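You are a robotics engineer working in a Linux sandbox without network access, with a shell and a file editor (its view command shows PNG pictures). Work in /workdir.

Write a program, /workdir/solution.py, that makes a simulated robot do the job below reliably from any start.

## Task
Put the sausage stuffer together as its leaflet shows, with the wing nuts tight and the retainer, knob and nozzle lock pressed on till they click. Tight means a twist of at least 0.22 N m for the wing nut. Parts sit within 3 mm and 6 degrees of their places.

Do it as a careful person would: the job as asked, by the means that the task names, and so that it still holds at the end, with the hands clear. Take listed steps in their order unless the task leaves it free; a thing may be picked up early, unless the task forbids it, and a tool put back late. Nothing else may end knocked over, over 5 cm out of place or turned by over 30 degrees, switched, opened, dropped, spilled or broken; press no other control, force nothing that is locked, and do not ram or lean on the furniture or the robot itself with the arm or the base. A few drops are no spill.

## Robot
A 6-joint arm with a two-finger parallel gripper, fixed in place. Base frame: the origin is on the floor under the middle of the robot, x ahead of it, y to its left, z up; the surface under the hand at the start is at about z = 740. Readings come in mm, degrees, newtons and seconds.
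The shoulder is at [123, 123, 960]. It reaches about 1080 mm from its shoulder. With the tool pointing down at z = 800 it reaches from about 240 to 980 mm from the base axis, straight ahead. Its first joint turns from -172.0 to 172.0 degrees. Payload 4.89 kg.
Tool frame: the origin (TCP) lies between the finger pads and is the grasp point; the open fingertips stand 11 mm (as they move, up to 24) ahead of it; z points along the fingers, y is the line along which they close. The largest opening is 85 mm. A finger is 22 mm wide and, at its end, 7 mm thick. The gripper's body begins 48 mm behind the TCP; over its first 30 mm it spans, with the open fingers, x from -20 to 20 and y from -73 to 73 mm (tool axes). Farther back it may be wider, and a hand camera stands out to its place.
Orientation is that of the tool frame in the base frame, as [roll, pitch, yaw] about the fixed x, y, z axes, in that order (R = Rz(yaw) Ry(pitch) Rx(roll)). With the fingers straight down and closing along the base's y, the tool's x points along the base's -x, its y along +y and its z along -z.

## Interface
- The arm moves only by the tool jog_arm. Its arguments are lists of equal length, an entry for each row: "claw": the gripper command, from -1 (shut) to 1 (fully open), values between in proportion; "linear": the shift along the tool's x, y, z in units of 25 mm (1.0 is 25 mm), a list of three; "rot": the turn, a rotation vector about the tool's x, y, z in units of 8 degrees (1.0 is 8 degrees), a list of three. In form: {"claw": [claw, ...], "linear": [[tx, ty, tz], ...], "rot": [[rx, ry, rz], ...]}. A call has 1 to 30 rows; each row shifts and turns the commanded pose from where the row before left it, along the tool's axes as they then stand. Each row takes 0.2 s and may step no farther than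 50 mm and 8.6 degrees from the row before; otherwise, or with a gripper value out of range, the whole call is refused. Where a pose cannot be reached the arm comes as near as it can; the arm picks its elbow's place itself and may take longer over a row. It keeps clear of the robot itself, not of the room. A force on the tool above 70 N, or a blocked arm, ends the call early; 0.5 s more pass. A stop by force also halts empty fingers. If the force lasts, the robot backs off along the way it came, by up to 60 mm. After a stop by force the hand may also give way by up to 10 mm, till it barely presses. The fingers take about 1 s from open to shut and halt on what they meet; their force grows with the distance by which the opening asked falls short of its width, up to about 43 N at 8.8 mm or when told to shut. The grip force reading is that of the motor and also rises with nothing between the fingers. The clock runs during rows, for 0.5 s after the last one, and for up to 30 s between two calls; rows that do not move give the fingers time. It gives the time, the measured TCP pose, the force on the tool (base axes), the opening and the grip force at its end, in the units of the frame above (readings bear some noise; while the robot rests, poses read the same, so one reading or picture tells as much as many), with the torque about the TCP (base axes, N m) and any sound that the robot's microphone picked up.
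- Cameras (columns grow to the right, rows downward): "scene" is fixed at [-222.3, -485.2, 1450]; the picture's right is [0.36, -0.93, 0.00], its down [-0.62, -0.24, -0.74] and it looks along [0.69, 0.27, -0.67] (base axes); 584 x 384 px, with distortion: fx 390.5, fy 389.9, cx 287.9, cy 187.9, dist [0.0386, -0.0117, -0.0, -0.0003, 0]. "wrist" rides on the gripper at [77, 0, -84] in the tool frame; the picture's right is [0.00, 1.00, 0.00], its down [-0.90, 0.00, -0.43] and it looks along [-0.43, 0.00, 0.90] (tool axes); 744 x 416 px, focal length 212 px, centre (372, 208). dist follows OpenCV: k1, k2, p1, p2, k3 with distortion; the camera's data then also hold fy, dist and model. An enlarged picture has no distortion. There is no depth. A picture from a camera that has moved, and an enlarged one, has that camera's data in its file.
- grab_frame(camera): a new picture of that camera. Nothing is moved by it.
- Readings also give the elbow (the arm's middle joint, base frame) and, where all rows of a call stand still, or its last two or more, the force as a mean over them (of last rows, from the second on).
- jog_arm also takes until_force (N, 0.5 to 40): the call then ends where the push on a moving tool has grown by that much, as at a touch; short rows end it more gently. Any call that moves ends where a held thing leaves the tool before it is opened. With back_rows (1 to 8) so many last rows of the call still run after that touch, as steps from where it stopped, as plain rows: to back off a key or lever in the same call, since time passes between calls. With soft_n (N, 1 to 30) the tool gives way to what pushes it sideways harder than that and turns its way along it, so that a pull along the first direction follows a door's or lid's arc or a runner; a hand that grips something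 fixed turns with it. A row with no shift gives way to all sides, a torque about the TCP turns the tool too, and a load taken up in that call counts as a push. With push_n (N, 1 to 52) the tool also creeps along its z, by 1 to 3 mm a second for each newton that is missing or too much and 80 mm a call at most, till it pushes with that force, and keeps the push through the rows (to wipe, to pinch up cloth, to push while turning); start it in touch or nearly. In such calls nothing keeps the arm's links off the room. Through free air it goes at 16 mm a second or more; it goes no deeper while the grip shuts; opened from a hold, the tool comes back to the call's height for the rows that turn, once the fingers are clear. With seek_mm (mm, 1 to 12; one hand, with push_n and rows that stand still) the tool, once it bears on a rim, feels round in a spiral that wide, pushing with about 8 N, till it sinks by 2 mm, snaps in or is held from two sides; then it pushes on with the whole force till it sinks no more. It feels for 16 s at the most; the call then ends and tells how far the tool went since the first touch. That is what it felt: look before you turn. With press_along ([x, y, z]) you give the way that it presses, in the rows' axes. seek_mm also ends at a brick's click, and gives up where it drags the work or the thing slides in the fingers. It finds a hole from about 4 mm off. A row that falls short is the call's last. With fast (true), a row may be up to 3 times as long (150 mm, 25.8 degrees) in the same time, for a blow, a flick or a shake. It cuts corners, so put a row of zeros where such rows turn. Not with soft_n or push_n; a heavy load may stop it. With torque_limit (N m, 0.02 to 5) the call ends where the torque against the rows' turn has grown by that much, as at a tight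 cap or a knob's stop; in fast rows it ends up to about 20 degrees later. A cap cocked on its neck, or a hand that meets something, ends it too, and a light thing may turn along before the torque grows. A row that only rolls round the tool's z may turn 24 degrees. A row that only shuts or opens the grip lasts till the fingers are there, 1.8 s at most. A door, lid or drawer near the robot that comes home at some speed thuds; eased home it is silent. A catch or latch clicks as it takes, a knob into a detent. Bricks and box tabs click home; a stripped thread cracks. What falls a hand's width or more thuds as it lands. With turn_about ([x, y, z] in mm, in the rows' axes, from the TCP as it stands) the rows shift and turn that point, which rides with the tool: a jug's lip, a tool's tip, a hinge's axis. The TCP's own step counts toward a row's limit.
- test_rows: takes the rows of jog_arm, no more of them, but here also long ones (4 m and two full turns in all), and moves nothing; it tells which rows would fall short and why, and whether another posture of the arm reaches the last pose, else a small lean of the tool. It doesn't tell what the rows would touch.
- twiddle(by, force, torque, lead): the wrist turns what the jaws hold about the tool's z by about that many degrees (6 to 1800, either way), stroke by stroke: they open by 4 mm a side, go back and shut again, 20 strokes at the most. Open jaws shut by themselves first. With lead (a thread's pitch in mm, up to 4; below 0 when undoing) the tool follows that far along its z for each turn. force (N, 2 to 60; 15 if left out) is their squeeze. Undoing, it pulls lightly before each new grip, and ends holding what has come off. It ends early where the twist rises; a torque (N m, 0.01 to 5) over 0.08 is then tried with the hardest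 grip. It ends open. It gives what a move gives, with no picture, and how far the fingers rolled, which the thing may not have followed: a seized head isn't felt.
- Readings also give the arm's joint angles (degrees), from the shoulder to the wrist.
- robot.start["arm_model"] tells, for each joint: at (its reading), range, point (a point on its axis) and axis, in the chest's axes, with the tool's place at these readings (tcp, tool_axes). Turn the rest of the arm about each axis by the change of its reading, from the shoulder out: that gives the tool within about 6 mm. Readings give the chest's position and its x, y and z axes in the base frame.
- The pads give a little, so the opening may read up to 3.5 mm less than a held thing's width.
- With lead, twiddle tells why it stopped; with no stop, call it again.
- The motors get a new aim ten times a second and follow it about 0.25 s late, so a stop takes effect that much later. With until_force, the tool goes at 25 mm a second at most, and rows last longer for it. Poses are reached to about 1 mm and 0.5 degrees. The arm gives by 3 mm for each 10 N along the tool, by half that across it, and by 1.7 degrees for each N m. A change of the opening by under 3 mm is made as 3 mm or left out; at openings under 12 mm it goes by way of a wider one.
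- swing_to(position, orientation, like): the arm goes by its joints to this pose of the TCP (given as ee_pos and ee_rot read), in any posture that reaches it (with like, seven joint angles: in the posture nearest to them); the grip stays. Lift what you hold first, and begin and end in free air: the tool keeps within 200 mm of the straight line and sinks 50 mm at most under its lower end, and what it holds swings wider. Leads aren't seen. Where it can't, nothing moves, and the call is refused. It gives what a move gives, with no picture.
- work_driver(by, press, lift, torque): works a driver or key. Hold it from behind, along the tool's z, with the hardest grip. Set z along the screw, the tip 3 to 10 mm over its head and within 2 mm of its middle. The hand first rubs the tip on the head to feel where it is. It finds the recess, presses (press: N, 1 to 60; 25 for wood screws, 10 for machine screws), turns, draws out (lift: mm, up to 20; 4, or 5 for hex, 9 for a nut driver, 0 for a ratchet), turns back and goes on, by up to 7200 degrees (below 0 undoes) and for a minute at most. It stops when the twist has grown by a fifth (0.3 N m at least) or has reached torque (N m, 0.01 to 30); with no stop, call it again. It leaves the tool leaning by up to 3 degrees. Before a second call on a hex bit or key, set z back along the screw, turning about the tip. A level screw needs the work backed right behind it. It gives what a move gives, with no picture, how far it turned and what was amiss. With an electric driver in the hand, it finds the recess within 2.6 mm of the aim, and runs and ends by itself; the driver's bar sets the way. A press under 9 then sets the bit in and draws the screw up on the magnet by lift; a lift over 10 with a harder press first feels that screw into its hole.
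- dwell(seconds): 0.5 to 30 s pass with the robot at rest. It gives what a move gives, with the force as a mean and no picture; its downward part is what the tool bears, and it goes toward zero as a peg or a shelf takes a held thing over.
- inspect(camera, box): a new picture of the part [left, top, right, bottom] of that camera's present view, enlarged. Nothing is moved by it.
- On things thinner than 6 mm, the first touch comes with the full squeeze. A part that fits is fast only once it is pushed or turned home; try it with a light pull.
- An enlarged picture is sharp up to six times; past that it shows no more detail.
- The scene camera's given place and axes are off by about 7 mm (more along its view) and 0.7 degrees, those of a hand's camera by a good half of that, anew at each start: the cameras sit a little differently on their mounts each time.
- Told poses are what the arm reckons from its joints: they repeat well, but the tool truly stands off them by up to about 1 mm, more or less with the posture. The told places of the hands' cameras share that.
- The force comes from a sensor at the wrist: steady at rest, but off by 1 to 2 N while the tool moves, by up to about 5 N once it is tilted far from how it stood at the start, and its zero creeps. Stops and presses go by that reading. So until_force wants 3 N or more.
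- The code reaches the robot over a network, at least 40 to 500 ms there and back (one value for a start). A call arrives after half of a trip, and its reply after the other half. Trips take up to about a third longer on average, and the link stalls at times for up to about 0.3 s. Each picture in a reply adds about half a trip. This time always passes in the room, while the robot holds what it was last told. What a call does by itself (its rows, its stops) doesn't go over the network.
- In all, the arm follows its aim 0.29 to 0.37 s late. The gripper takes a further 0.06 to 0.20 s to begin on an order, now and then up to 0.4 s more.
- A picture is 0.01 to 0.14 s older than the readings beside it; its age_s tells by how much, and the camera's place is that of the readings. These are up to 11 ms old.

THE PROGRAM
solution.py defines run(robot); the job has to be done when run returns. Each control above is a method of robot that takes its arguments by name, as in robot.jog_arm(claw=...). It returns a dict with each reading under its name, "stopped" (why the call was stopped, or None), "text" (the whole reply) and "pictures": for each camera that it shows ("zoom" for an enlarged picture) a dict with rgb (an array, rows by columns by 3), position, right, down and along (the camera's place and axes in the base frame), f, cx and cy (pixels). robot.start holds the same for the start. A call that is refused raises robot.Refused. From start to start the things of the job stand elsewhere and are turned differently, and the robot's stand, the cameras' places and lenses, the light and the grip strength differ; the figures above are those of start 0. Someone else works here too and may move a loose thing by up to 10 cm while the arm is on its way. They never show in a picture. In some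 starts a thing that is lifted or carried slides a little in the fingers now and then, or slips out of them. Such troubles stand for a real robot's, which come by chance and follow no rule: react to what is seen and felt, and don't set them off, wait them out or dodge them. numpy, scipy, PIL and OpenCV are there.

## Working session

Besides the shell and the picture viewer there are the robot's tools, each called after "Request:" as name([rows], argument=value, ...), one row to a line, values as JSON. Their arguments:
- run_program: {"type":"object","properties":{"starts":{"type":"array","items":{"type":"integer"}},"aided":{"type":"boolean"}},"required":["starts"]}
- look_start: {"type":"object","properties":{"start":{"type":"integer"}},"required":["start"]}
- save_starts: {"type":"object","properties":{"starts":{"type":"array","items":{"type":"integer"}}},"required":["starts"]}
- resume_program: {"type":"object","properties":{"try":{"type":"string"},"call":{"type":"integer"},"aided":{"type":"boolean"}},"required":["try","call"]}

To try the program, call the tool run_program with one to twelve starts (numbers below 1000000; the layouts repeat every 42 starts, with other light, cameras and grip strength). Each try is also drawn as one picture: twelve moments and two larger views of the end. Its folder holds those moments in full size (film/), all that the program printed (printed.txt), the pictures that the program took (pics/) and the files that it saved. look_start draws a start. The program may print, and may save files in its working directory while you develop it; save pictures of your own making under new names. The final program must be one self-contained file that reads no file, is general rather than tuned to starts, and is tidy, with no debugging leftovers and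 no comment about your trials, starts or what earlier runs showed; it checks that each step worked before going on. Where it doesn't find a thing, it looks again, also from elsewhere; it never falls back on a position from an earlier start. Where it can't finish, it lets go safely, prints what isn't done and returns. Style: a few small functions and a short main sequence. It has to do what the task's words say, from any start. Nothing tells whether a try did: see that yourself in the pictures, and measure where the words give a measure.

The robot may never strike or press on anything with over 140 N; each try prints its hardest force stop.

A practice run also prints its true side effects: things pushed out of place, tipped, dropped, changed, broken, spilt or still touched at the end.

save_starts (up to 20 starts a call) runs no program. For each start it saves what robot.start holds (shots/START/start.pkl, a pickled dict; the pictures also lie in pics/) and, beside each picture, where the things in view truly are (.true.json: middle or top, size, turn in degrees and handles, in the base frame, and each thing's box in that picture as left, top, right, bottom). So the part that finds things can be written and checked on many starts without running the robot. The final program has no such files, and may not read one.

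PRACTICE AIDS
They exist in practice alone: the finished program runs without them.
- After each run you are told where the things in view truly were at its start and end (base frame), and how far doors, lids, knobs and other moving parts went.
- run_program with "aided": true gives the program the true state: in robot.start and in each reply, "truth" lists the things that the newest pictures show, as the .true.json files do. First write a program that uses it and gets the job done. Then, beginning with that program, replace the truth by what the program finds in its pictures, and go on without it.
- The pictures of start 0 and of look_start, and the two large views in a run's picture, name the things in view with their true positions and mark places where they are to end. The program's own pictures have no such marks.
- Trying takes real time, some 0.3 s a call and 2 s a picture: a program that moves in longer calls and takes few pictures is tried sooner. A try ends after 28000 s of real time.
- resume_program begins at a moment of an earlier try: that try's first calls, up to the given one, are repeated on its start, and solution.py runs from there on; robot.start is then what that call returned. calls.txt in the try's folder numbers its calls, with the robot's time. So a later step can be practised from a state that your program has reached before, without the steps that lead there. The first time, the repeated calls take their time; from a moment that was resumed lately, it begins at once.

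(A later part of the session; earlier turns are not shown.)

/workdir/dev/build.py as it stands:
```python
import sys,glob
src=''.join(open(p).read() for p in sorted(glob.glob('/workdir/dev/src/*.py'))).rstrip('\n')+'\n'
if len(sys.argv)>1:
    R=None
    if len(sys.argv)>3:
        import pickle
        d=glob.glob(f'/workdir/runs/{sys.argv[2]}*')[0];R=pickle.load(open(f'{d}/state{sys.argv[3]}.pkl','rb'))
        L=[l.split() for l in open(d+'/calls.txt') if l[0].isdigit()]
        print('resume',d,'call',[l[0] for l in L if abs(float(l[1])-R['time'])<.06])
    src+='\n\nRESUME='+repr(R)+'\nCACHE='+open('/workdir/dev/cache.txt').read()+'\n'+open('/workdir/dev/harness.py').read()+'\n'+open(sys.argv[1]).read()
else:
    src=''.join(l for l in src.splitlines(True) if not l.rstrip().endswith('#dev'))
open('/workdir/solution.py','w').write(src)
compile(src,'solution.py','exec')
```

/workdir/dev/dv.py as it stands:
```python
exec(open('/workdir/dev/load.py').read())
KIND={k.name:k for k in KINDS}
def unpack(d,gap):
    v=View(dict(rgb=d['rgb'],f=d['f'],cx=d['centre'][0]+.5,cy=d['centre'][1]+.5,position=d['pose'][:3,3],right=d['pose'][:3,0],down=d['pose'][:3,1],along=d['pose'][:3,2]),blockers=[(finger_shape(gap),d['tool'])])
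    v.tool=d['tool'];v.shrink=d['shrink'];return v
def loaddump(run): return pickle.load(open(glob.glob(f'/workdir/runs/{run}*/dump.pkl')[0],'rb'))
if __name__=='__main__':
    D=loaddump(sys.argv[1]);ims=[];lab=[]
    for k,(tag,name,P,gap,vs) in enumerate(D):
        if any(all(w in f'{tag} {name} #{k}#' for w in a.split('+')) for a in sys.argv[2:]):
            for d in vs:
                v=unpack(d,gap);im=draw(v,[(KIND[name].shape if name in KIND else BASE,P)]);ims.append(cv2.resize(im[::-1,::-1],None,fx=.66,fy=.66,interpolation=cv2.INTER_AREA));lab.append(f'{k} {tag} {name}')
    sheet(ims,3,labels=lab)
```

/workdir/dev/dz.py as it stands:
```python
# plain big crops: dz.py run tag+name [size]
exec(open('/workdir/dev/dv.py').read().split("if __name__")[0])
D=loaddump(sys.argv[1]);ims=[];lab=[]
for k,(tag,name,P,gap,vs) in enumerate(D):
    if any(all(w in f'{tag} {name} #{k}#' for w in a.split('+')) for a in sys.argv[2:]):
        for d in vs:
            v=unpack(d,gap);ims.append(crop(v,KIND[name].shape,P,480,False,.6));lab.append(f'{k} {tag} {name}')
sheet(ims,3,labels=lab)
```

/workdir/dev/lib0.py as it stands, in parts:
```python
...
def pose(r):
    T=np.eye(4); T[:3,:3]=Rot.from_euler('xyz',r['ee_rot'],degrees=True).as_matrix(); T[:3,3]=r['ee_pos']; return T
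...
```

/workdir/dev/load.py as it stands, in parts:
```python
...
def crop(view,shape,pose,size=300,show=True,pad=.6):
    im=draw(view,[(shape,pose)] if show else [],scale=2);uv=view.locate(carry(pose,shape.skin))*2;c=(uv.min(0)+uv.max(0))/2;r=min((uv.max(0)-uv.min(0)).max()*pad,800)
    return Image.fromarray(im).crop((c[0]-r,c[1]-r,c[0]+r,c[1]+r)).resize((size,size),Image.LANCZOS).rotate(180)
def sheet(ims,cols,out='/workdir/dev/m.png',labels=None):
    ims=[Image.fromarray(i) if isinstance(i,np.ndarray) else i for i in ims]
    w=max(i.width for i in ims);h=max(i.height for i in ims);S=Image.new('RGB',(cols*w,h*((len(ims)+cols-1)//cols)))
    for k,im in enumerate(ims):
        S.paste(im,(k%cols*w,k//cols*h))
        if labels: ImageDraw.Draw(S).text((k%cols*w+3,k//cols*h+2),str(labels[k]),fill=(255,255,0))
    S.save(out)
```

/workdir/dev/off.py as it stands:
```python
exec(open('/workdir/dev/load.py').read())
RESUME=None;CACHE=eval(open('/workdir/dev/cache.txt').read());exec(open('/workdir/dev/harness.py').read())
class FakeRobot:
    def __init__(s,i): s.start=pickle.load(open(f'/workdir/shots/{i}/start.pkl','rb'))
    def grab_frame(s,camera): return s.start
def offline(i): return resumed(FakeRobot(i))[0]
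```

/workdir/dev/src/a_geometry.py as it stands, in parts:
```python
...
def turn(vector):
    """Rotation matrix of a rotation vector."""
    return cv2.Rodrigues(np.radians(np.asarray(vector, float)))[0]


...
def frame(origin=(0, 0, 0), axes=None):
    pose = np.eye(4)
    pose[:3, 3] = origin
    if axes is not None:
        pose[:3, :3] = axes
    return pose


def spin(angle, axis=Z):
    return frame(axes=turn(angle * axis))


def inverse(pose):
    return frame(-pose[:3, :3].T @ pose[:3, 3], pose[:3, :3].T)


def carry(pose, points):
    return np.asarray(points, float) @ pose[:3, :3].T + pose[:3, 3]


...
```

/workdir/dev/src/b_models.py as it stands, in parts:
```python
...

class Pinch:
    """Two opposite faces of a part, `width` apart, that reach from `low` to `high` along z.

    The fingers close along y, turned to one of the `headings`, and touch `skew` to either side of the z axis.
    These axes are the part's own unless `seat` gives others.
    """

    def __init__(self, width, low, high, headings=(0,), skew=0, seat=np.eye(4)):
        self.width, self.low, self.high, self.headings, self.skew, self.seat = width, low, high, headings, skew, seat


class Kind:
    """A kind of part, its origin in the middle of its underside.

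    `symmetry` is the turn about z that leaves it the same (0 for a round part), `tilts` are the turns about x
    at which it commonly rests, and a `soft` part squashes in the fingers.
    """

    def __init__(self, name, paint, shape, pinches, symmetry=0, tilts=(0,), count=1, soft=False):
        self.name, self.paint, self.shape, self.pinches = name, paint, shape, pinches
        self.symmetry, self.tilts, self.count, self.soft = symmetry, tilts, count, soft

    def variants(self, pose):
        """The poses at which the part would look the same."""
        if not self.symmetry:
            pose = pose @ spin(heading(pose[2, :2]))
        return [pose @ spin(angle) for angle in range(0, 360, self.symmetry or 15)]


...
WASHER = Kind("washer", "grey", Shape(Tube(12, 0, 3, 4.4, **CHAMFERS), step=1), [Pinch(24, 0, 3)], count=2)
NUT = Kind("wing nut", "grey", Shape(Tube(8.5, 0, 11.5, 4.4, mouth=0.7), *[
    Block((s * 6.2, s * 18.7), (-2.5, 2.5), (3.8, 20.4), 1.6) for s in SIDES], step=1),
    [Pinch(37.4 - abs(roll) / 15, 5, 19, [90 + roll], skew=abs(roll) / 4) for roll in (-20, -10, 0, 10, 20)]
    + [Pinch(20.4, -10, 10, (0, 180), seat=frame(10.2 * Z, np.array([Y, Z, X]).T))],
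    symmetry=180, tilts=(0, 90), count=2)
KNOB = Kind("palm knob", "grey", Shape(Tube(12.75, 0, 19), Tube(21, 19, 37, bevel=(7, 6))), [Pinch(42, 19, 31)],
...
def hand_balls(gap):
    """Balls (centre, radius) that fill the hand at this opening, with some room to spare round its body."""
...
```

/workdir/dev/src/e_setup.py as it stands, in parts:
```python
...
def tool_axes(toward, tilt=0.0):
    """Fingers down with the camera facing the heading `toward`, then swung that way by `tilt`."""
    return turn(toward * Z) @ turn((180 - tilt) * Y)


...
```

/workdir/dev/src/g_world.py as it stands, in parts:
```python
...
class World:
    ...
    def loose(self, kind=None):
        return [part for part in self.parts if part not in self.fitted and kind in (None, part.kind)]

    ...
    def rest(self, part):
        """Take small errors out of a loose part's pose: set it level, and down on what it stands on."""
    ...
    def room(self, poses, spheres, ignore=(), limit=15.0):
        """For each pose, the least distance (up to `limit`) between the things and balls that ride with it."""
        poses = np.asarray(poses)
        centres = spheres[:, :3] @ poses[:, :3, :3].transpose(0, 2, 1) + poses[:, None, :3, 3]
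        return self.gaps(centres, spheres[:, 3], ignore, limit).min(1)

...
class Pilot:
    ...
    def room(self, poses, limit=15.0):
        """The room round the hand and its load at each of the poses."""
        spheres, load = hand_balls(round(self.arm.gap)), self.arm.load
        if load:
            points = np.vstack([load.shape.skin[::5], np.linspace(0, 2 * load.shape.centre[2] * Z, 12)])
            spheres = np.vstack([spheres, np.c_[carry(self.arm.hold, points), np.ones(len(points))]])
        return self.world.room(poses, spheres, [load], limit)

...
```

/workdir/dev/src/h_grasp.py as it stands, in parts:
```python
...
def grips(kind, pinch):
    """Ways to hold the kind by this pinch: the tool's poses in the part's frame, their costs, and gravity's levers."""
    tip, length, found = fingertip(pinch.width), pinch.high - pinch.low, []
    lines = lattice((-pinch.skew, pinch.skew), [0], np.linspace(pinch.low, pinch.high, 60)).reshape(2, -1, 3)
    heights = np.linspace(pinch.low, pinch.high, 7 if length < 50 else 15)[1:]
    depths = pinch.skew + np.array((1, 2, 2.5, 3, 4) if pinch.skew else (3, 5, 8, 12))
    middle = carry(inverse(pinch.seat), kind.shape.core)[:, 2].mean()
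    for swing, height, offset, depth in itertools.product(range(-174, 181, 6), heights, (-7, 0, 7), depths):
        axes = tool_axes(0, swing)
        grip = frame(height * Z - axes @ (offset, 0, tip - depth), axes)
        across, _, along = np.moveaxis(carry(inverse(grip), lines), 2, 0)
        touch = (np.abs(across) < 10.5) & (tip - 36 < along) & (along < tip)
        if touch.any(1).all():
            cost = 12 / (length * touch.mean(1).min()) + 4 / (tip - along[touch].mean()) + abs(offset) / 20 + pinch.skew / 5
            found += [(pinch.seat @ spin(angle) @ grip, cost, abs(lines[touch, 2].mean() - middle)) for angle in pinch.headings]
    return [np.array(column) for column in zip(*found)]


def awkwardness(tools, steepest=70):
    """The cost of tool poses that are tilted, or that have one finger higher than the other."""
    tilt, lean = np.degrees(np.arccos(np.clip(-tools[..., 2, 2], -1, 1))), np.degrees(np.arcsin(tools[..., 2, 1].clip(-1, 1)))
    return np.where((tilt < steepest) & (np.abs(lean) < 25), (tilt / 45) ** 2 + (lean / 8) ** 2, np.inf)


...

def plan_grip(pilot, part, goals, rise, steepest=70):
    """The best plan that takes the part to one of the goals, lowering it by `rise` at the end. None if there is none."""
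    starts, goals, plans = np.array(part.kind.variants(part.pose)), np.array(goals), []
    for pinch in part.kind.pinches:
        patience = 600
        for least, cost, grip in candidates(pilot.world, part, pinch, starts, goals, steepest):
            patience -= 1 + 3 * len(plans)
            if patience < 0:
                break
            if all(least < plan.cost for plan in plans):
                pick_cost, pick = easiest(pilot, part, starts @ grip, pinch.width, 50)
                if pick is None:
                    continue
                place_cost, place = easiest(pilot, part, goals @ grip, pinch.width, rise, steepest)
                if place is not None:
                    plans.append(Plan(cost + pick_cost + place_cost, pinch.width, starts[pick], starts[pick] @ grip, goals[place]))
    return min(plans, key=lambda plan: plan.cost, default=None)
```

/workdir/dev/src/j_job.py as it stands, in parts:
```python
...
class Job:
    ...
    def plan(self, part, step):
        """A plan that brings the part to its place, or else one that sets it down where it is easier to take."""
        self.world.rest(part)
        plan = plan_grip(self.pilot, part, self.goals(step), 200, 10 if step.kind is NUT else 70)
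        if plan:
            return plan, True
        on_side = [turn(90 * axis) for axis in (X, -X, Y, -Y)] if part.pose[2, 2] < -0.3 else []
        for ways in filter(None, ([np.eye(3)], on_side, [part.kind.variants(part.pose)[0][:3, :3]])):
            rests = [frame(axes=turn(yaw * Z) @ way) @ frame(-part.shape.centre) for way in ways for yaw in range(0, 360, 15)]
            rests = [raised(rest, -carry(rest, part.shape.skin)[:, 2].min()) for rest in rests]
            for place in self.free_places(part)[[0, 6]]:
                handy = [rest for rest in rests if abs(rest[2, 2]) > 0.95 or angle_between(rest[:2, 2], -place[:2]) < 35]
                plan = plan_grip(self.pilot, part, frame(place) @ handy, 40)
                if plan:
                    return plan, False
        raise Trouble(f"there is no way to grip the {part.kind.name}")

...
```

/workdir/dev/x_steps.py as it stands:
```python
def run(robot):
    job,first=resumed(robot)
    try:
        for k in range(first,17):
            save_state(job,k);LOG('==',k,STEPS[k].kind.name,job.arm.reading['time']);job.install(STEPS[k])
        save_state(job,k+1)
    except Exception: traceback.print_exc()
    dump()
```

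Request:
resume_program(try="015_start0", call=576, aided=true)

```text
start 0: the program ran to its end; ended at 1075 s after 212 calls; force stops 0; side effects: none; picture: runs/016_start0/film.png
truly, at the start (base frame, mm): outlet cup middle [748.0, -74.0, 774.0], turned -136.0 degrees; gasket middle [785.0, 117.0, 760.0], turned -136.0 degrees; plunger middle [827.0, -154.0, 839.0], turned -136.0 degrees; piston seal middle [724.0, 58.0, 761.0], turned -136.0 degrees; barrel middle [885.0, -28.0, 810.0], turned -135.0 degrees; cross head middle [838.0, 32.0, 756.0], turned 37.0 degrees; guide bush middle [363.0, -566.0, 760.0], turned -63.0 degrees; washer middle [367.0, -282.0, 759.0], turned -137.0 degrees; washer middle [316.0, -330.0, 759.0], turned -137.0 degrees; steel nozzle middle [168.0, -470.0, 752.0], turned 50.0 degrees; wide nozzle middle [445.0, -457.0, 792.0], turned 70.0 degrees; thin nozzle middle [396.0, -359.0, 782.0], turned -142.0 degrees; retainer disc middle [679.0, 14.0, 755.0], turned -120.0 degrees; wing nut middle [553.0, -442.0, 758.0], turned -94.0 degrees; wing nut middle [363.0, -425.0, 758.0], turned 49.0 degrees; palm knob middle [493.0, -496.0, 768.0], turned 31.0 degrees
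truly, at the end (base frame, mm): outlet cup middle [619.0, -265.0, 779.0], turned -136.0 degrees; barrel middle [629.0, -276.0, 852.0], turned -52.0 degrees; steel nozzle middle [168.0, -470.0, 752.0], turned 50.0 degrees; wide nozzle middle [445.0, -457.0, 792.0], turned 70.0 degrees; thin nozzle middle [396.0, -359.0, 782.0], turned -142.0 degrees; wing nut middle [387.0, -605.0, 760.0], turned 15.0 degrees; wing nut middle [332.0, -416.0, 760.0], turned -158.0 degrees; palm knob middle [493.0, -496.0, 768.0], turned 31.0 degrees; nozzle lock middle [290.0, -371.0, 758.0], turned 57.0 degrees; nozzle board middle [387.0, -435.0, 753.0], turned -137.0 degrees; stuffer base middle [611.0, -257.0, 841.0], turned -135.0 degrees; stuffer leaflet middle [780.0, -427.0, 873.0], turned -135.0 degrees
ne
  lower 15.8 off [-0.79  0.6 ] [0.2, -0.9, 1.9] [-0.1, 0.01, -0.06] stopped in row 5: the for None
  lower 15.7 off [-1.29  0.8 ] [-0.2, -0.2, 1.7] [-0.16, -0.03, -0.1] stopped in row 4: the for None
  lower 15.9 off [0.71 0.9 ] [0.4, -0.4, 1.5] [-0.13, 0.04, -0.04] stopped in row 4: the for None
  lower 16.3 off [2.11 0.3 ] [0.2, -0.3, 2.3] [-0.21, -0.02, -0.05] stopped in row 4: the for None
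  lower 17.6 off [ 1.35 -1.27] [0.3, -0.1, 1.8] [-0.17, 0.03, -0.03] stopped in row 4: the for None
  lower 17.5 off [ 1.01 -1.4 ] [0.2, -0.8, 1.3] [-0.09, 0.01, -0.08] stopped in row 5: the for None
  lower 17.3 off [-0.89 -1.6 ] [0.2, -0.4, 1.6] [-0.15, 0.0, -0.05] stopped in row 4: the for None
  lower 16.4 off [-1.89 -0.8 ] [-0.4, -0.7, 2.0] [-0.13, -0.04, -0.12] stopped in row 5: the for None
  lower 14.3 off [-1.54  0.79] [-0.5, -0.8, 2.1] [-0.1, -0.03, -0.14] stopped in row 6: the for None
  lower 14.1 off [-1.74  0.79] [0.3, -0.6, 1.8] [-0.12, 0.04, -0.03] stopped in row 5: the for None
  lower 13.0 off [-1.69  2.3 ] [0.4, -1.1, 2.3] [-0.13, 0.01, -0.05] stopped in row 5: the for None
  lower 13.7 off [0.81 1.9 ] [0.6, -0.7, 1.7] [-0.11, 0.05, -0.01] stopped in row 4: the for None
  lower 14.1 off [1.91 1.3 ] [0.6, -0.2, 2.0] [-0.17, 0.05, -0.01] stopped in row 4: the for None
  peek down 0.19 [-0.26  0.04  0.04  0.98 -0.62  1.09] gap 25.5 0.0
  locate wing nut 0.31 moved [ 1.04 -3.6   6.73] tilt 30.8 at [391.01  58.39  16.59]
  found 1 wing nut 0.64 [297. -82.   2.] 91
  found 1 wing nut 0.64 [404.  63.   5.] 1
  locate wing nut 0.70 moved [ 0.45  0.03 -0.23] tilt 92.5 at [297.01 -91.31   3.08]
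  plan False 10.2 tilt 27 origin in tool [-10.36  -0.    24.72]
  at pick [-0.12  0.31 -0.32] [0.6, -0.2, 0.9]
  peek open 0.82 [ 0.47 -0.38 -0.61 -0.06  3.21 -0.13] gap 45.5 0.1
  peek shut 0.37 [ 0.87  0.32 -0.99 -0.6  -3.01 -1.35] gap 25.5 0.1
  peek lifted 0.47 [-0.27 -0.32  0.69  0.52 -1.51  1.17] gap 25.5 0.0
Traceback (most recent call last):
  File "solution.py", line 1409, in run
    save_state(job,k);LOG('==',k,STEPS[k].kind.name,job.arm.reading['time']);job.install(STEPS[k])
                                                                             ~~~~~~~~~~~^^^^^^^^^^
  File "solution.py", line 1306, in install
    hand.hover(plan.goal @ inverse(arm.hold))
    ~~~~~~~~~~^^^^^^^^^^^^^^^^^^^^^^^^^^^^^^^
  File "solution.py", line 1083, in hover
    raise Trouble("there is no clear way for the arm")
<run_path>.Trouble: there is no clear way for the arm
```

```bash
cd /workdir/dev; head -22 ../runs/016_start0/printed.txt; cat > dp.py <<'EOF'
# crops with overlay, chosen by tags: dp.py run name tag,tag size
exec(open('/workdir/dev/dv.py').read().split("if __name__")[0])
D=loaddump(sys.argv[1]);ims=[];lab=[];size=int(sys.argv[4]) if len(sys.argv)>4 else 370
for k,(tag,name,P,gap,vs) in enumerate(D):
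    if sys.argv[2] in name and (tag in sys.argv[3].split(',') or str(k) in sys.argv[3].split(',')):
        for d in vs[-1:]:
            v=unpack(d,gap);ims.append(crop(v,KIND[name].shape,P,size,True,.8));lab.append(f'{k} {tag} {name}')
sheet(ims,1480//size,labels=lab)
EOF
python dp.py 016 nut open,shut,lifted,down
```

```text
== 10 wing nut 820.2
  locate wing nut 0.85 moved [-1.35 -2.58 -0.04] tilt 90.6 at [167.32  73.28   3.18]
  plan False 1.8 tilt 1 origin in tool [ -0.   -10.2   19.23]
  at pick [-0.36 -0.34 -0.15] [-0.4, 0.0, -0.4]
  peek open 0.87 [-0.33 -0.42  0.85 -3.08  0.   -0.75] gap 30.4 0.1
  peek shut 0.85 [-0.49  0.05  0.87 -1.32  0.   -0.11] gap 20.9 41.5
  peek lifted 0.84 [-0.71 -0.1   1.11 -0.07  0.   -0.47] gap 20.9 41.1
  peek hover 0.81 [-3.24 -0.26  4.51  2.19 -0.    1.29] gap 20.9 41.1
  lower -0.1 off [0.76 0.05] [0.6, -0.4, 0.3] [0.04, 0.1, -0.01] stopped in row 9: the for None
  peek down 0.88 [-1.76 -0.03  2.1  -0.88 -0.    0.69] gap 20.9 41.3
  locate wing nut 0.92 moved [-0.1   0.34 -0.4 ] tilt 91.3 at [391.03  62.86   2.81]
  plan False 8.8 tilt 43 origin in tool [-7.12  0.   28.7 ]
  at pick [0.12 0.35 0.46] [0.5, 0.2, -1.5]
  peek open 0.89 [0.18 0.09 0.25 0.58 0.89 0.64] gap 45.5 0.2
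  peek shut 0.51 [-0.8  -0.05  0.83  1.23  0.08  1.37] gap 25.5 0.2
  peek lifted 0.34 [-1.    0.04  0.73 -1.67  1.17 -1.85] gap 25.5 0.2
  peek hover 0.23 [ 2.53 -0.72 -3.88 -3.42 -0.06 -3.79] gap 25.5 0.8
  lower 17.3 off [0.03 0.52] [0.0, -0.4, 2.8] [-0.12, 0.03, -0.07] stopped in row 3: the for None
  lower 16.5 off [0.65 1.23] [0.1, -0.9, 1.8] [-0.07, 0.02, -0.07] stopped in row 5: the for None
  lower 17.1 off [ 0.19 -0.05] [0.3, -0.2, 1.9] [-0.17, 0.01, -0.03] stopped in row 4: the for None
  lower 17.2 off [-0.79 -0.4 ] [0.5, 0.1, 1.6] [-0.19, 0.03, 0.01] stopped in row 4: the for None
  lower 15.8 off [-0.79  0.6 ] [0.2, -0.9, 1.9] [-0.1, 0.01, -0.06] stopped in row 5: the for None
```

View /workdir/dev/m.png

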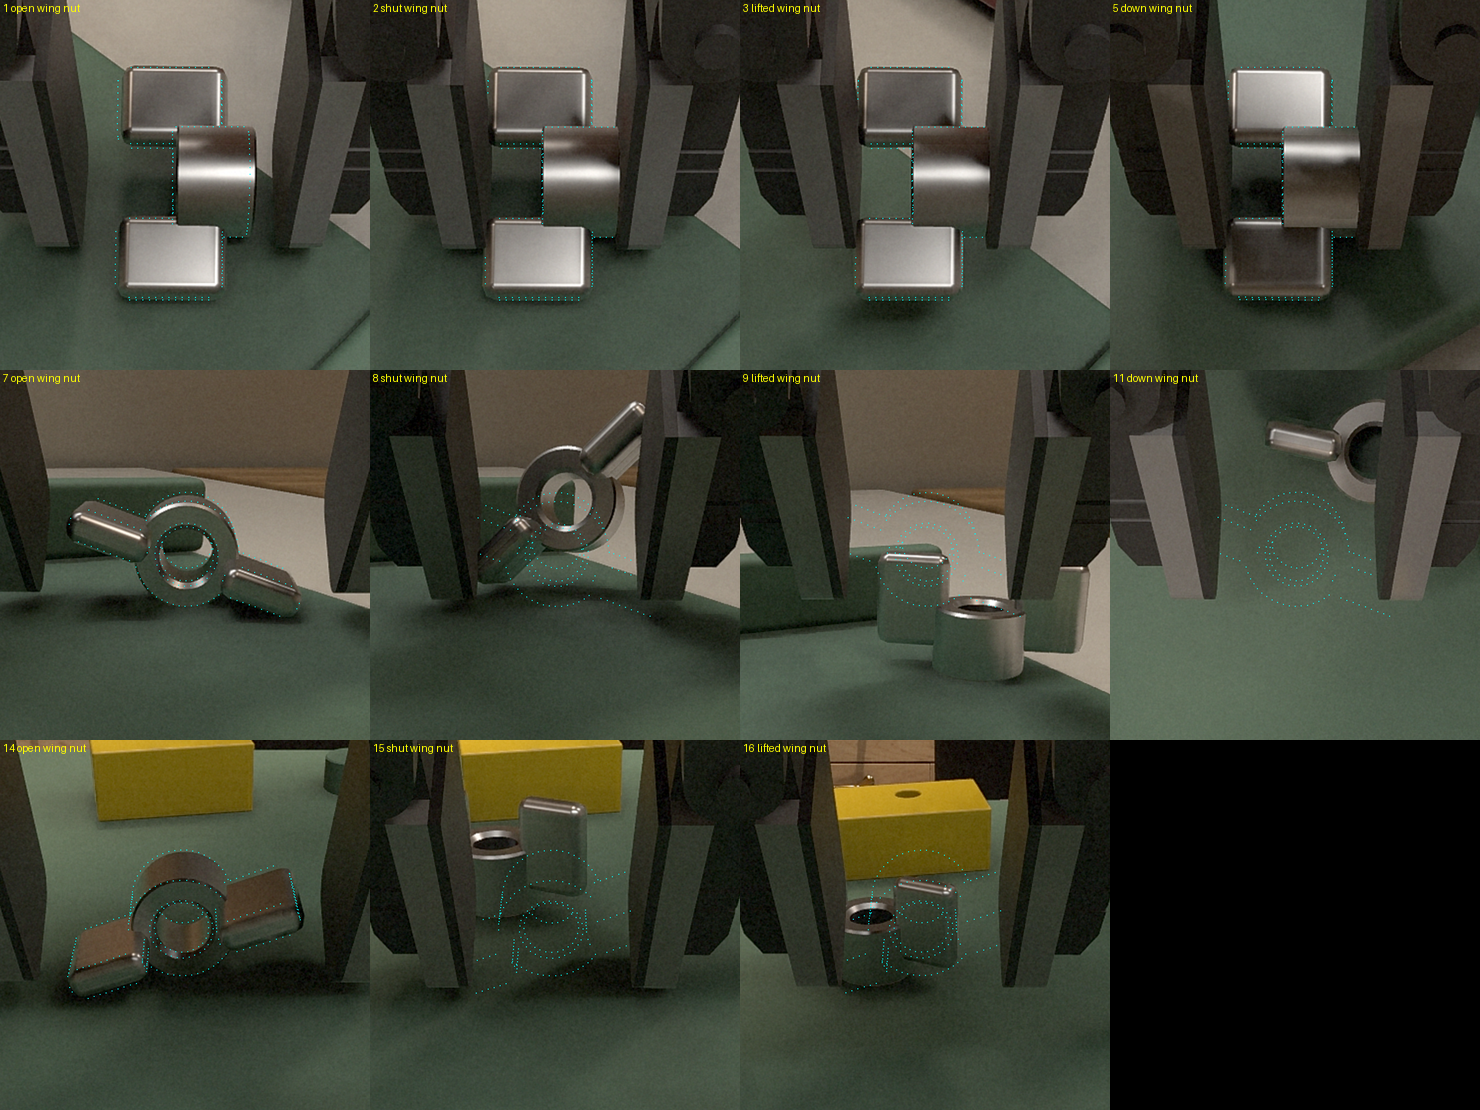

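```bash
cd /workdir/dev; export OMP_NUM_THREADS=1
python - <<'EOF'
p='src/b_models.py';s=open(p).read()
a=s.index("class Pinch");b=s.index("class Kind")
s=s[:a]+'''class Pinch:
    """Two opposite faces of a part, `width` apart, that reach from `low` to `high` along z.

    The fingers close along y, turned to one of the `headings`. These axes are the part's own unless `seat` gives others.
    """

    def __init__(self, width, low, high, headings=(0,), seat=np.eye(4)):
        self.width, self.low, self.high, self.headings, self.seat = width, low, high, headings, seat


'''+s[b:]
a=s.index("    [Pinch(37.4 - abs(roll)");b=s.index("    symmetry=180, tilts=(0, 90)")
s=s[:a]+'''    [Pinch(37.4, 5, 19, [90]), Pinch(5, -10, 10, seat=frame(17 * Z, turn(90 * Y))),
     Pinch(20.4, -10, 10, (0, 180), frame(10.2 * Z, np.array([Y, Z, X]).T))],
'''+s[b:]
open(p,'w').write(s)
p='src/h_grasp.py';s=open(p).read()
a=s.index("    lines = lattice");b=s.index("    return [np.array(column)")
s=s[:a]+'''    line = np.outer(np.linspace(pinch.low, pinch.high, 60), Z)
    heights = np.linspace(pinch.low, pinch.high, 7 if length < 50 else 15)
    middle = carry(inverse(pinch.seat), kind.shape.core)[:, 2].mean()
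    for swing, height, offset, depth in itertools.product(range(-174, 181, 6), heights, (-7, 0, 7), (3, 5, 8, 12)):
        axes = tool_axes(0, swing)
        grip = frame(height * Z - axes @ (offset, 0, tip - depth), axes)
        across, _, along = carry(inverse(grip), line).T
        touch = (np.abs(across) < 10.5) & (tip - 36 < along) & (along < tip)
        cost = 12 / (length * touch.mean()) + 4 / (tip - along[touch].mean()) + abs(offset) / 20
        found += [(pinch.seat @ spin(angle) @ grip, cost, abs(line[touch, 2].mean() - middle)) for angle in pinch.headings]
'''+s[b:]
open(p,'w').write(s)
p='src/j_job.py';s=open(p).read()
s=s.replace("if part.pose[2, 2] < -0.3 else []","if part.pose[2, 2] < 0.5 else []")
open(p,'w').write(s)
EOF
(timeout 280 python t22.py nut 0 1 2 3 4 & timeout 280 python t22.py nut 5 6 7 8 9 > /tmp/o; wait; cat /tmp/o) | cut -c 17-; python build.py x_steps.py 015 10
```

```text
  1.9s r cost  1.9 w 20.4 parttilt  92 pick   3 lean  -2 place   0 cam  -45      origin in tool [ -0.  -10.2  19.2] tips over foot 2.6
  0.4s r cost  6.0 w 37.4 parttilt  90 pick  24 lean   0 place  66 cam -180 high origin in tool [-13.1  -0.   25.7] tips over foot 1.7
  0.4s D cost  1.4 w 37.4 parttilt   0 pick   0 lean   0 place   0 cam  -45      origin in tool [ 0.   0.  26.8] tips over foot 4.0
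  0.4s r cost  7.1 w 37.4 parttilt  93 pick  27 lean   2 place  66 cam  -75 high origin in tool [-11.   -0.   24.7] tips over foot 0.5
  0.4s D cost  1.4 w 37.4 parttilt   0 pick   0 lean   0 place   0 cam  -45      origin in tool [ 0.   0.  26.8] tips over foot 4.0

  0.4s r cost  2.5 w 20.4 parttilt  91 pick  13 lean  -1 place  12 cam  -45 low  origin in tool [ -0.  -10.2  19.2] tips over foot 2.3
  0.4s r cost  5.9 w 37.4 parttilt  90 pick  48 lean  -0 place  42 cam  -45 low  origin in tool [ 4.2  0.  30.2] tips over foot 2.8
  0.3s D cost  1.4 w 37.4 parttilt   0 pick   0 lean   0 place   0 cam  -45      origin in tool [ 0.   0.  26.8] tips over foot 4.0
  0.4s r cost  3.0 w 20.4 parttilt  93 pick  12 lean  -3 place  12 cam  -45 low  origin in tool [ -0.  -10.2  19.2] tips over foot 1.8
  0.4s r cost  5.9 w 37.4 parttilt  90 pick  48 lean  -0 place  42 cam  -45 low  origin in tool [ 4.2  0.  30.2] tips over foot 2.8
  0.3s D cost  1.4 w 37.4 parttilt   0 pick   0 lean   0 place   0 cam  -45      origin in tool [ 0.   0.  26.8] tips over foot 4.0

  0.3s r cost  2.3 w 20.4 parttilt  91 pick  14 lean  -1 place   6 cam  -45 high origin in tool [  3.3 -10.2  19.6] tips over foot 2.2
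  0.4s r cost  6.0 w 37.4 parttilt  90 pick  48 lean   0 place  42 cam  -45 high origin in tool [-4.2 -0.  30.2] tips over foot 2.8
  0.3s D cost  1.4 w 37.4 parttilt   0 pick   0 lean   0 place   0 cam  -45      origin in tool [ 0.   0.  26.8] tips over foot 4.0
ay to grip the wing nut 91.35465549317273

  0.7s D cost  1.5 w 5.0 parttilt   0 pick   0 lean   0 place   0 cam  -45      origin in tool [ 0.   0.  36.4] tips over foot 12.0
  0.3s r cost  6.6 w 37.4 parttilt 136 pick   4 lean  -0 place  42 cam  -60 high origin in tool [-17.7   0.   10.2] tips over foot 1.1
  0.4s r cost  5.7 w 37.4 parttilt  90 pick  60 lean  -0 place  30 cam  -45 low  origin in tool [ 0.2  0.  30.2] tips over foot 3.1
  0.3s D cost  1.4 w 37.4 parttilt   0 pick   0 lean   0 place   0 cam  -45      origin in tool [ 0.   0.  26.8] tips over foot 4.0

  0.5s r cost  2.9 w 20.4 parttilt  89 pick   1 lean   1 place  18 cam  -45 high origin in tool [ -6.3 -10.2  19.2] tips over foot 3.3
  0.4s r cost  5.9 w 37.4 parttilt  90 pick  24 lean   0 place  66 cam  -90 high origin in tool [-13.1  -0.   25.7] tips over foot 1.7
  0.5s D cost  1.4 w 37.4 parttilt   0 pick   0 lean   0 place   0 cam  -45      origin in tool [ 0.   0.  26.8] tips over foot 4.0
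  0.9s r cost  1.8 w 20.4 parttilt  92 pick   3 lean  -2 place   0 cam  -30      origin in tool [ -0.  -10.2  19.2] tips over foot 2.6
  0.3s r cost  6.0 w 37.4 parttilt  90 pick  24 lean   0 place  66 cam  165 high origin in tool [-13.1  -0.   25.7] tips over foot 1.7
  0.3s D cost  1.4 w 37.4 parttilt   0 pick   0 lean   0 place   0 cam  -45      origin in tool [ 0.   0.  26.8] tips over foot 4.0

  2.2s r cost  2.1 w 20.4 parttilt  93 pick   4 lean  -3 place   0 cam  -30      origin in tool [ -0.  -10.2  19.2] tips over foot 2.5
  0.6s r cost  5.8 w 37.4 parttilt  90 pick  54 lean  -0 place  36 cam  -45 low  origin in tool [ 2.8  0.  31.3] tips over foot 2.9
  0.4s D cost  1.4 w 37.4 parttilt   0 pick   0 lean   0 place   0 cam  -45      origin in tool [ 0.   0.  26.8] tips over foot 4.0
  0.3s r cost  6.1 w 37.4 parttilt  91 pick  67 lean  -4 place  24 cam  -45 low  origin in tool [-2.1  0.  30.8] tips over foot 1.0
  0.7s D cost  1.5 w 37.4 parttilt   0 pick   6 lean   0 place   6 cam  -45 low  origin in tool [ 1.7  0.  27.4] tips over foot 3.7

  0.3s r cost  2.6 w 20.4 parttilt  92 pick  12 lean  -2 place  12 cam  -45 low  origin in tool [ -0.  -10.2  19.2] tips over foot 2.1
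  0.4s r cost  6.0 w 37.4 parttilt  90 pick  48 lean   0 place  42 cam  -45 high origin in tool [-4.2 -0.  30.2] tips over foot 2.8
  0.3s D cost  1.4 w 37.4 parttilt   0 pick   0 lean   0 place   0 cam  -45      origin in tool [ 0.   0.  26.8] tips over foot 4.0
  0.4s r cost  2.6 w 20.4 parttilt  91 pick  10 lean   1 place  12 cam -165 high origin in tool [-0.  10.2 19.2] tips over foot 1.9
  0.4s r cost  5.5 w 37.4 parttilt  90 pick  66 lean  -0 place  24 cam  -45 low  origin in tool [-2.1  0.  30.8] tips over foot 4.1
  0.3s D cost  1.4 w 37.4 parttilt   0 pick   0 lean   0 place   0 cam  -45      origin in tool [ 0.   0.  26.8] tips over foot 4.0

  0.4s r cost  4.4 w 20.4 parttilt  80 pick  23 lean  10 place   0 cam  -30      origin in tool [  0.  -10.2  21.2] tips over foot 1.3
  0.4s r cost  6.0 w 37.4 parttilt  90 pick  24 lean   0 place  66 cam -165 high origin in tool [-13.1   0.   25.7] tips over foot 1.7
  0.5s D cost  1.5 w 5.0 parttilt   0 pick   0 lean   0 place   0 cam  -45      origin in tool [ 0.   0.  36.4] tips over foot 12.0
  0.2s r cost  8.0 w 37.4 parttilt  92 pick  56 lean  -8 place  36 cam  -45 low  origin in tool [ 1.4  0.  31.4] tips over foot 0.6
  0.3s D cost  1.4 w 37.4 parttilt   0 pick   0 lean   0 place   0 cam  -45      origin in tool [ 0.   0.  26.8] tips over foot 4.0

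ay to grip the wing nut 89.88712729508613
  0.4s r cost  2.6 w 20.4 parttilt  91 pick  11 lean   1 place  12 cam -165 low  origin in tool [-0.  10.2 19.2] tips over foot 2.0
  0.4s r cost  5.8 w 37.4 parttilt  90 pick  54 lean  -0 place  36 cam  -45 low  origin in tool [ 2.8  0.  31.3] tips over foot 2.9
  0.4s D cost  1.4 w 37.4 parttilt   0 pick   0 lean   0 place   0 cam  -45      origin in tool [ 0.   0.  26.8] tips over foot 4.0

  0.3s r cost  2.5 w 20.4 parttilt  91 pick   6 lean  -1 place  12 cam  -30 high origin in tool [ -0.  -10.2  19.2] tips over foot 2.2
  0.4s r cost  6.0 w 37.4 parttilt  90 pick  48 lean   0 place  42 cam  -90 high origin in tool [-4.2 -0.  30.2] tips over foot 2.8
  0.4s D cost  1.4 w 37.4 parttilt   0 pick   0 lean   0 place   0 cam  -45      origin in tool [ 0.   0.  26.8] tips over foot 4.0
resume /workdir/runs/015_start0 call ['576']
```

```bash
cd /workdir/dev; export OMP_NUM_THREADS=1; cat > t23.py <<'EOF'
exec(open('/workdir/dev/off.py').read())
for i,k in ((2,1),(8,0)):
    job=offline(i);w=job.world;p=w.loose(NUT)[k];w.rest(p)
    print((inverse(w.mats[1])@p.pose).round(2))
    for pinch in NUT.pinches:
        poses,costs,_=grips(NUT,pinch);tools=(np.array(NUT.variants(p.pose))[:,None]@poses).reshape(-1,4,4)
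        ok=np.isfinite(awkwardness(tools));tools=tools[ok]
        for slack in (10,6,4):
            r=w.room(tools,np.vstack([hand_balls(round(pinch.width+slack)),hand_balls(round(pinch.width))]),[p],4) if len(tools) else np.zeros(1)
            print(pinch.width,slack,len(tools),r.max().round(2),(r>0).sum())
EOF
python t23.py; cat truth.py
```

```text
[[ -0.91   0.3   -0.27  93.51]
 [ -0.25   0.11   0.96 128.87]
 [  0.32   0.95  -0.03   8.8 ]
 [  0.     0.     0.     1.  ]]
37.4 10 3864 -2.12 0
37.4 6 3864 -2.1 0
37.4 4 3864 -2.05 0
5 10 0 0.0 0
5 6 0 0.0 0
5 4 0 0.0 0
20.4 10 7728 0.42 28
20.4 6 7728 0.58 52
20.4 4 7728 0.93 96
[[  -0.06    0.02   -1.   -133.73]
 [  -0.95    0.31    0.07  -38.13]
 [   0.31    0.95    0.     -1.39]
 [   0.      0.      0.      1.  ]]
37.4 10 3864 -1.98 0
37.4 6 3864 -1.97 0
37.4 4 3864 -1.93 0
5 10 0 0.0 0
5 6 0 0.0 0
5 4 0 0.0 0
20.4 10 7728 -1.31 0
20.4 6 7728 -1.31 0
20.4 4 7728 -1.31 0
import json,pickle,numpy as np
def truth(i):
    T=[]
    for c in ('scene','wrist'):
        for t in json.load(open(f'/workdir/shots/{i}/pics/000_{c}.true.json'))['things']:
            if not any(t['name']==u['name'] and t['centre']==u['centre'] for u in T): T.append(t)
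    return T
if __name__=='__main__':
    from collections import defaultdict
    D=defaultdict(list)
    for i in range(20):
        for t in truth(i): D[t['name']].append((i,t))
        d=pickle.load(open(f'shots/{i}/start.pkl','rb'))
        p=d['pictures']
        print(i,d['ee_pos'],d['ee_rot'],d['chest position'],p['scene']['position'],p['scene']['f'],p['scene']['rgb'].shape,p['wrist']['f'],p['wrist']['rgb'].shape,'dist' in p['wrist'], d['arm_model']['point'][0])
    for n,L in D.items():
        print(n,len(L),set(tuple(t['size']) for i,t in L), set(k for i,t in L for k in t)-{'name','centre','size','yaw','tilt','foot_top_z','box'})
        print('   ',' '.join(f"{i}:{t['tilt']}/{t['foot_top_z'][0]:.0f}" for i,t in L))
```

```bash
cd /workdir/dev; export OMP_NUM_THREADS=1; python - <<'EOF'
p='src/b_models.py';s=open(p).read()
a=s.index("    [Pinch(37.4, 5, 19");b=s.index("    symmetry=180, tilts=(0, 90)")
s=s[:a]+'''    [Pinch(37.4, 5, 19, [90]), Pinch(5, -10, 10, seat=frame(17 * Z, turn(90 * Y))), endwise(0, 20.4, 10, (0, 0)),
     endwise(0, 11.5, 4, (0, 6.5)), endwise(3.8, 20.4, 4, (13.5, 0))],
'''+s[b:]
s=s.replace('''class Kind:''','''def endwise(bottom, top, reach, at):
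    """A pinch along a part's axis, on faces that reach either way along its x from the place `at`."""
    return Pinch(top - bottom, -reach, reach, (0, 180), frame([*at, (bottom + top) / 2], np.array([Y, Z, X]).T))


class Kind:''')
open(p,'w').write(s)
EOF
timeout 280 python t22.py nut 2 8 | cut -c 17-; python build.py x_steps.py 015 10
```

```text
  2.7s r cost  2.3 w 20.4 parttilt  91 pick  14 lean  -1 place   6 cam  -45 high origin in tool [  3.3 -10.2  19.6] tips over foot 2.2
  0.5s r cost  6.0 w 37.4 parttilt  90 pick  48 lean   0 place  42 cam  -45 high origin in tool [-4.2 -0.  30.2] tips over foot 2.8
  0.4s D cost  1.4 w 37.4 parttilt   0 pick   0 lean   0 place   0 cam  -45      origin in tool [ 0.   0.  26.8] tips over foot 4.0
  1.6s r cost  4.1 w 11.5 parttilt  91 pick  24 lean  -1 place   6 cam  -45 high origin in tool [-4.7 -5.8 27.5] tips over foot 9.0
  0.5s r cost  5.8 w 37.4 parttilt  90 pick  54 lean  -0 place  36 cam  -45 low  origin in tool [ 2.8  0.  31.3] tips over foot 2.9
  0.4s D cost  1.4 w 37.4 parttilt   0 pick   0 lean   0 place   0 cam  -45      origin in tool [ 0.   0.  26.8] tips over foot 4.0

  0.9s r cost  3.9 w 11.5 parttilt  90 pick   0 lean   0 place  18 cam    0 low  origin in tool [ 5.8 -5.8 26.4] tips over foot 10.4
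  0.5s r cost  5.7 w 37.4 parttilt  90 pick  54 lean   0 place  36 cam  -45 high origin in tool [-2.8 -0.  31.3] tips over foot -3.5
  0.4s D cost  1.4 w 37.4 parttilt   0 pick   0 lean   0 place   0 cam  -45      origin in tool [ 0.   0.  26.8] tips over foot 4.0
  0.8s r cost  2.6 w 20.4 parttilt  91 pick  11 lean   1 place  12 cam -165 low  origin in tool [-0.  10.2 19.2] tips over foot 2.0
  0.5s r cost  5.8 w 37.4 parttilt  90 pick  54 lean  -0 place  36 cam  -45 low  origin in tool [ 2.8  0.  31.3] tips over foot 2.9
  0.3s D cost  1.4 w 37.4 parttilt   0 pick   0 lean   0 place   0 cam  -45      origin in tool [ 0.   0.  26.8] tips over foot 4.0
resume /workdir/runs/015_start0 call ['576']
```

```bash
cd /workdir/dev; export OMP_NUM_THREADS=1; python - <<'EOF'
p='src/b_models.py';s=open(p).read()
s=s.replace('''    [Pinch(37.4, 5, 19, [90]), Pinch(5, -10, 10, seat=frame(17 * Z, turn(90 * Y))), endwise(0, 20.4, 10, (0, 0)),
     endwise(0, 11.5, 4, (0, 6.5)), endwise(3.8, 20.4, 4, (13.5, 0))],''','''    [WINGS, Pinch(37.4, 5, 19, [90]), endwise(0, 20.4, 10, (0, 0)), endwise(0, 11.5, 4, (0, 6.5)),
     endwise(3.8, 20.4, 4, (13.5, 0))],''')
s=s.replace('''NUT = Kind(''','''WINGS = Pinch(5, -10, 10, seat=frame(17 * Z, turn(90 * Y)))
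NUT = Kind(''')
open(p,'w').write(s)
p='src/h_grasp.py';s=open(p).read()
s=s.replace("def plan_grip(pilot, part, goals, rise, steepest=70):","def plan_grip(pilot, part, goals, rise, steepest=70, pinches=None):")
s=s.replace("for pinch in part.kind.pinches:","for pinch in pinches or part.kind.pinches:")
open(p,'w').write(s)
p='src/j_job.py';s=open(p).read()
s=s.replace("200, 10 if step.kind is NUT else 70)","200, *((3, [WINGS]) if step.kind is NUT else ()))")
open(p,'w').write(s)
EOF
timeout 280 python t22.py nut 0 | cut -c 17-; python build.py x_steps.py 015 10
```

```text
  3.1s r cost  1.9 w 20.4 parttilt  92 pick   3 lean  -2 place   0 cam  -45      origin in tool [ -0.  -10.2  19.2] tips over foot 2.6
  0.4s r cost  6.0 w 37.4 parttilt  90 pick  24 lean   0 place  66 cam -180 high origin in tool [-13.1  -0.   25.7] tips over foot 1.7
  0.1s D cost  1.5 w 5.0 parttilt   0 pick   0 lean   0 place   0 cam  -45      origin in tool [ 0.   0.  36.4] tips over foot 12.0
  0.4s r cost  7.1 w 37.4 parttilt  93 pick  27 lean   2 place  66 cam  -75 high origin in tool [-11.   -0.   24.7] tips over foot 0.5
  0.1s D cost  1.5 w 5.0 parttilt   0 pick   0 lean   0 place   0 cam  -45      origin in tool [ 0.   0.  36.4] tips over foot 12.0
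resume /workdir/runs/015_start0 call ['576']
```

Request:
resume_program(try="015_start0", call=576, aided=true)

```text
start 0: the program ran to its end; ended at 1171 s after 255 calls; force stops 0; side effects: none; picture: runs/017_start0/film.png
truly, at the start (base frame, mm): outlet cup middle [748.0, -74.0, 774.0], turned -136.0 degrees; gasket middle [785.0, 117.0, 760.0], turned -136.0 degrees; plunger middle [827.0, -154.0, 839.0], turned -136.0 degrees; piston seal middle [724.0, 58.0, 761.0], turned -136.0 degrees; barrel middle [885.0, -28.0, 810.0], turned -135.0 degrees; cross head middle [838.0, 32.0, 756.0], turned 37.0 degrees; guide bush middle [363.0, -566.0, 760.0], turned -63.0 degrees; washer middle [367.0, -282.0, 759.0], turned -137.0 degrees; washer middle [316.0, -330.0, 759.0], turned -137.0 degrees; steel nozzle middle [168.0, -470.0, 752.0], turned 50.0 degrees; wide nozzle middle [445.0, -457.0, 792.0], turned 70.0 degrees; thin nozzle middle [396.0, -359.0, 782.0], turned -142.0 degrees; retainer disc middle [679.0, 14.0, 755.0], turned -120.0 degrees; wing nut middle [553.0, -442.0, 758.0], turned -94.0 degrees; wing nut middle [363.0, -425.0, 758.0], turned 49.0 degrees; palm knob middle [493.0, -496.0, 768.0], turned 31.0 degrees
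truly, at the end (base frame, mm): outlet cup middle [619.0, -265.0, 779.0], turned -136.0 degrees; plunger middle [629.0, -276.0, 881.0], turned -134.0 degrees; barrel middle [629.0, -276.0, 852.0], turned -52.0 degrees; cross head middle [629.0, -276.0, 918.0], turned 45.0 degrees; guide bush middle [628.0, -275.0, 925.0], turned -60.0 degrees; washer middle [673.0, -231.0, 926.0], turned -154.0 degrees; washer middle [584.0, -319.0, 926.0], turned -138.0 degrees; steel nozzle middle [168.0, -470.0, 752.0], turned 50.0 degrees; wide nozzle middle [445.0, -457.0, 792.0], turned 70.0 degrees; thin nozzle middle [396.0, -359.0, 782.0], turned -142.0 degrees; wing nut middle [392.0, -590.0, 758.0], turned -122.0 degrees; wing nut middle [294.0, -480.0, 758.0], turned 173.0 degrees; palm knob middle [493.0, -496.0, 768.0], turned 31.0 degrees; nozzle lock middle [290.0, -371.0, 758.0], turned 57.0 degrees; nozzle board middle [387.0, -435.0, 753.0], turned -137.0 degrees; stuffer base middle [611.0, -257.0, 841.0], turned -135.0 degrees
3] [0.02, 0.07, -0.01] stopped in row 9: the for None
  peek down 0.75 [-0.05  0.01  0.68 -1.76  0.    0.57] gap 20.9 42.9
  locate wing nut 0.85 moved [-2.59  0.25 -0.31] tilt 92.4 at [395.09  58.95   3.09]
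  plan False 2.5 tilt 11 origin in tool [-3.32 10.2  19.58]
  at pick [ 0.33 -0.14  0.06] [-1.0, 0.3, 0.0]
  peek open 0.73 [-0.1   0.58  0.23  0.38  0.   -1.78] gap 29.9 0.1
  peek shut 0.69 [-1.02  0.03  1.16 -0.67 -0.    0.42] gap 20.9 41.7
  peek lifted 0.71 [-0.87 -0.11  1.14 -1.78 -0.    1.89] gap 20.9 41.2
  peek hover 0.71 [-5.61  0.12  7.05 -0.88 -0.    1.39] gap 20.9 41.8
  lower 0.8 off [ 0.09 -0.41] [0.0, -0.1, 0.6] [-0.05, -0.02, 0.0] stopped in row 9: the for None
  peek down 0.74 [-2.02  0.24  2.87 -2.12  0.   -0.38] gap 20.9 41.9
  locate wing nut 0.80 moved [-1.67 -2.52 11.24] tilt 88.9 at [387.01  64.56   2.93]
  result [ 325.01   64.56 -169.07]
== 11 wing nut 1072.1
  locate wing nut 0.66 moved [-1.34 -1.99 -0.36] tilt 93.2 at [296.92 -91.73   3.03]
  plan False 2.7 tilt 13 origin in tool [ 3.32 10.2  19.58]
  at pick [0.36 0.25 0.28] [-0.9, -0.1, 1.4]
  peek open 0.82 [-1.42  0.04  2.98  3.41  0.03  2.43] gap 29.9 0.0
  peek shut 0.78 [-2.03 -0.14  3.89  1.19  0.   -1.22] gap 20.9 41.9
  peek lifted 0.84 [-1.9  -0.14  3.    1.42  0.   -1.44] gap 20.9 41.4
  peek hover 0.77 [-4.48 -0.19  5.38  1.05  0.   -1.01] gap 20.9 42.0
  lower 0.8 off [ 0.27 -0.01] [-0.3, -0.1, 0.9] [0.0, -0.03, -0.01] stopped in row 8: the for None
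  peek down 0.74 [-4.84 -0.02  5.74  0.66 -0.   -1.97] gap 20.9 41.5
  locate wing nut 0.80 moved [-1.78  1.4   3.24] tilt 90.0 at [388.9  -90.38   6.  ]
  plan False 15.2 tilt 30 origin in tool [-10.36  -0.    27.56]
  at pick [-0.04 -0.13  0.3 ] [-1.2, 0.6, 2.5]
  peek open 0.54 [-0.31 -0.   -0.19 -0.42  6.03 -1.02] gap 46.7 0.1
  peek shut 0.52 [-3.14  1.37  4.78  1.49  0.29  3.39] gap 26.7 0.0
  peek lifted 0.27 [ 1.7   0.24 -1.07  0.74 -3.87  1.73] gap 26.7 0.1
Traceback (most recent call last):
  File "solution.py", line 1412, in run
    save_state(job,k);LOG('==',k,STEPS[k].kind.name,job.arm.reading['time']);job.install(STEPS[k])
                                                                             ~~~~~~~~~~~^^^^^^^^^^
  File "solution.py", line 1309, in install
    hand.hover(plan.goal @ inverse(arm.hold))
    ~~~~~~~~~~^^^^^^^^^^^^^^^^^^^^^^^^^^^^^^^
  File "solution.py", line 1086, in hover
    raise Trouble("there is no clear way for the arm")
<run_path>.Trouble: there is no clear way for the arm
```

```bash
cd /workdir/dev; grep -v peek ../runs/017_start0/printed.txt | head -24; python dp.py 017 nut locate,down 290
```

```text
== 10 wing nut 820.2
  locate wing nut 0.86 moved [-0.69 -2.31 -1.16] tilt 90.0 at [166.72  73.61   1.95]
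  plan False 2.3 tilt 11 origin in tool [ -0.   -10.2   19.23]
  at pick [ 0.13  0.1  -0.36] [-0.3, -0.6, 0.3]
  lower 0.9 off [-0.01 -0.1 ] [0.4, 0.0, 0.3] [-0.03, 0.06, 0.02] stopped in row 9: the for None
  locate wing nut 0.85 moved [0.29 1.75 0.18] tilt 89.6 at [382.26  62.88   3.05]
  plan False 2.2 tilt 7 origin in tool [ 0.   10.2  19.23]
  at pick [-0.13 -0.14  0.49] [0.2, -0.2, -0.3]
  lower 0.3 off [0.16 0.24] [-0.3, 0.7, 2.7] [-0.06, -0.04, -0.02] None None
  locate wing nut 0.85 moved [ 2.77  0.39 -0.18] tilt 92.8 at [390.99  62.87   3.3 ]
  plan False 2.6 tilt 12 origin in tool [ 3.32 10.2  19.58]
  at pick [0.31 0.18 0.47] [0.4, -0.1, -0.5]
  lower 0.6 off [-0.23  0.17] [-0.2, -0.1, 1.1] [-0.06, -0.02, -0.03] stopped in row 9: the for None
  locate wing nut 0.83 moved [-1.17 -1.87 -1.06] tilt 90.3 at [386.17  64.15   1.9 ]
  plan False 2.2 tilt 8 origin in tool [ 0.   10.2  19.23]
  at pick [-0.06 -0.41  0.17] [-0.6, 0.0, 0.7]
  lower 0.3 off [-0.14  0.25] [0.4, -0.4, 0.3] [0.02, 0.07, -0.01] stopped in row 9: the for None
  locate wing nut 0.85 moved [-2.59  0.25 -0.31] tilt 92.4 at [395.09  58.95   3.09]
  plan False 2.5 tilt 11 origin in tool [-3.32 10.2  19.58]
  at pick [ 0.33 -0.14  0.06] [-1.0, 0.3, 0.0]
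  lower 0.8 off [ 0.09 -0.41] [0.0, -0.1, 0.6] [-0.05, -0.02, 0.0] stopped in row 9: the for None
  locate wing nut 0.80 moved [-1.67 -2.52 11.24] tilt 88.9 at [387.01  64.56   2.93]
  result [ 325.01   64.56 -169.07]
== 11 wing nut 1072.1
```

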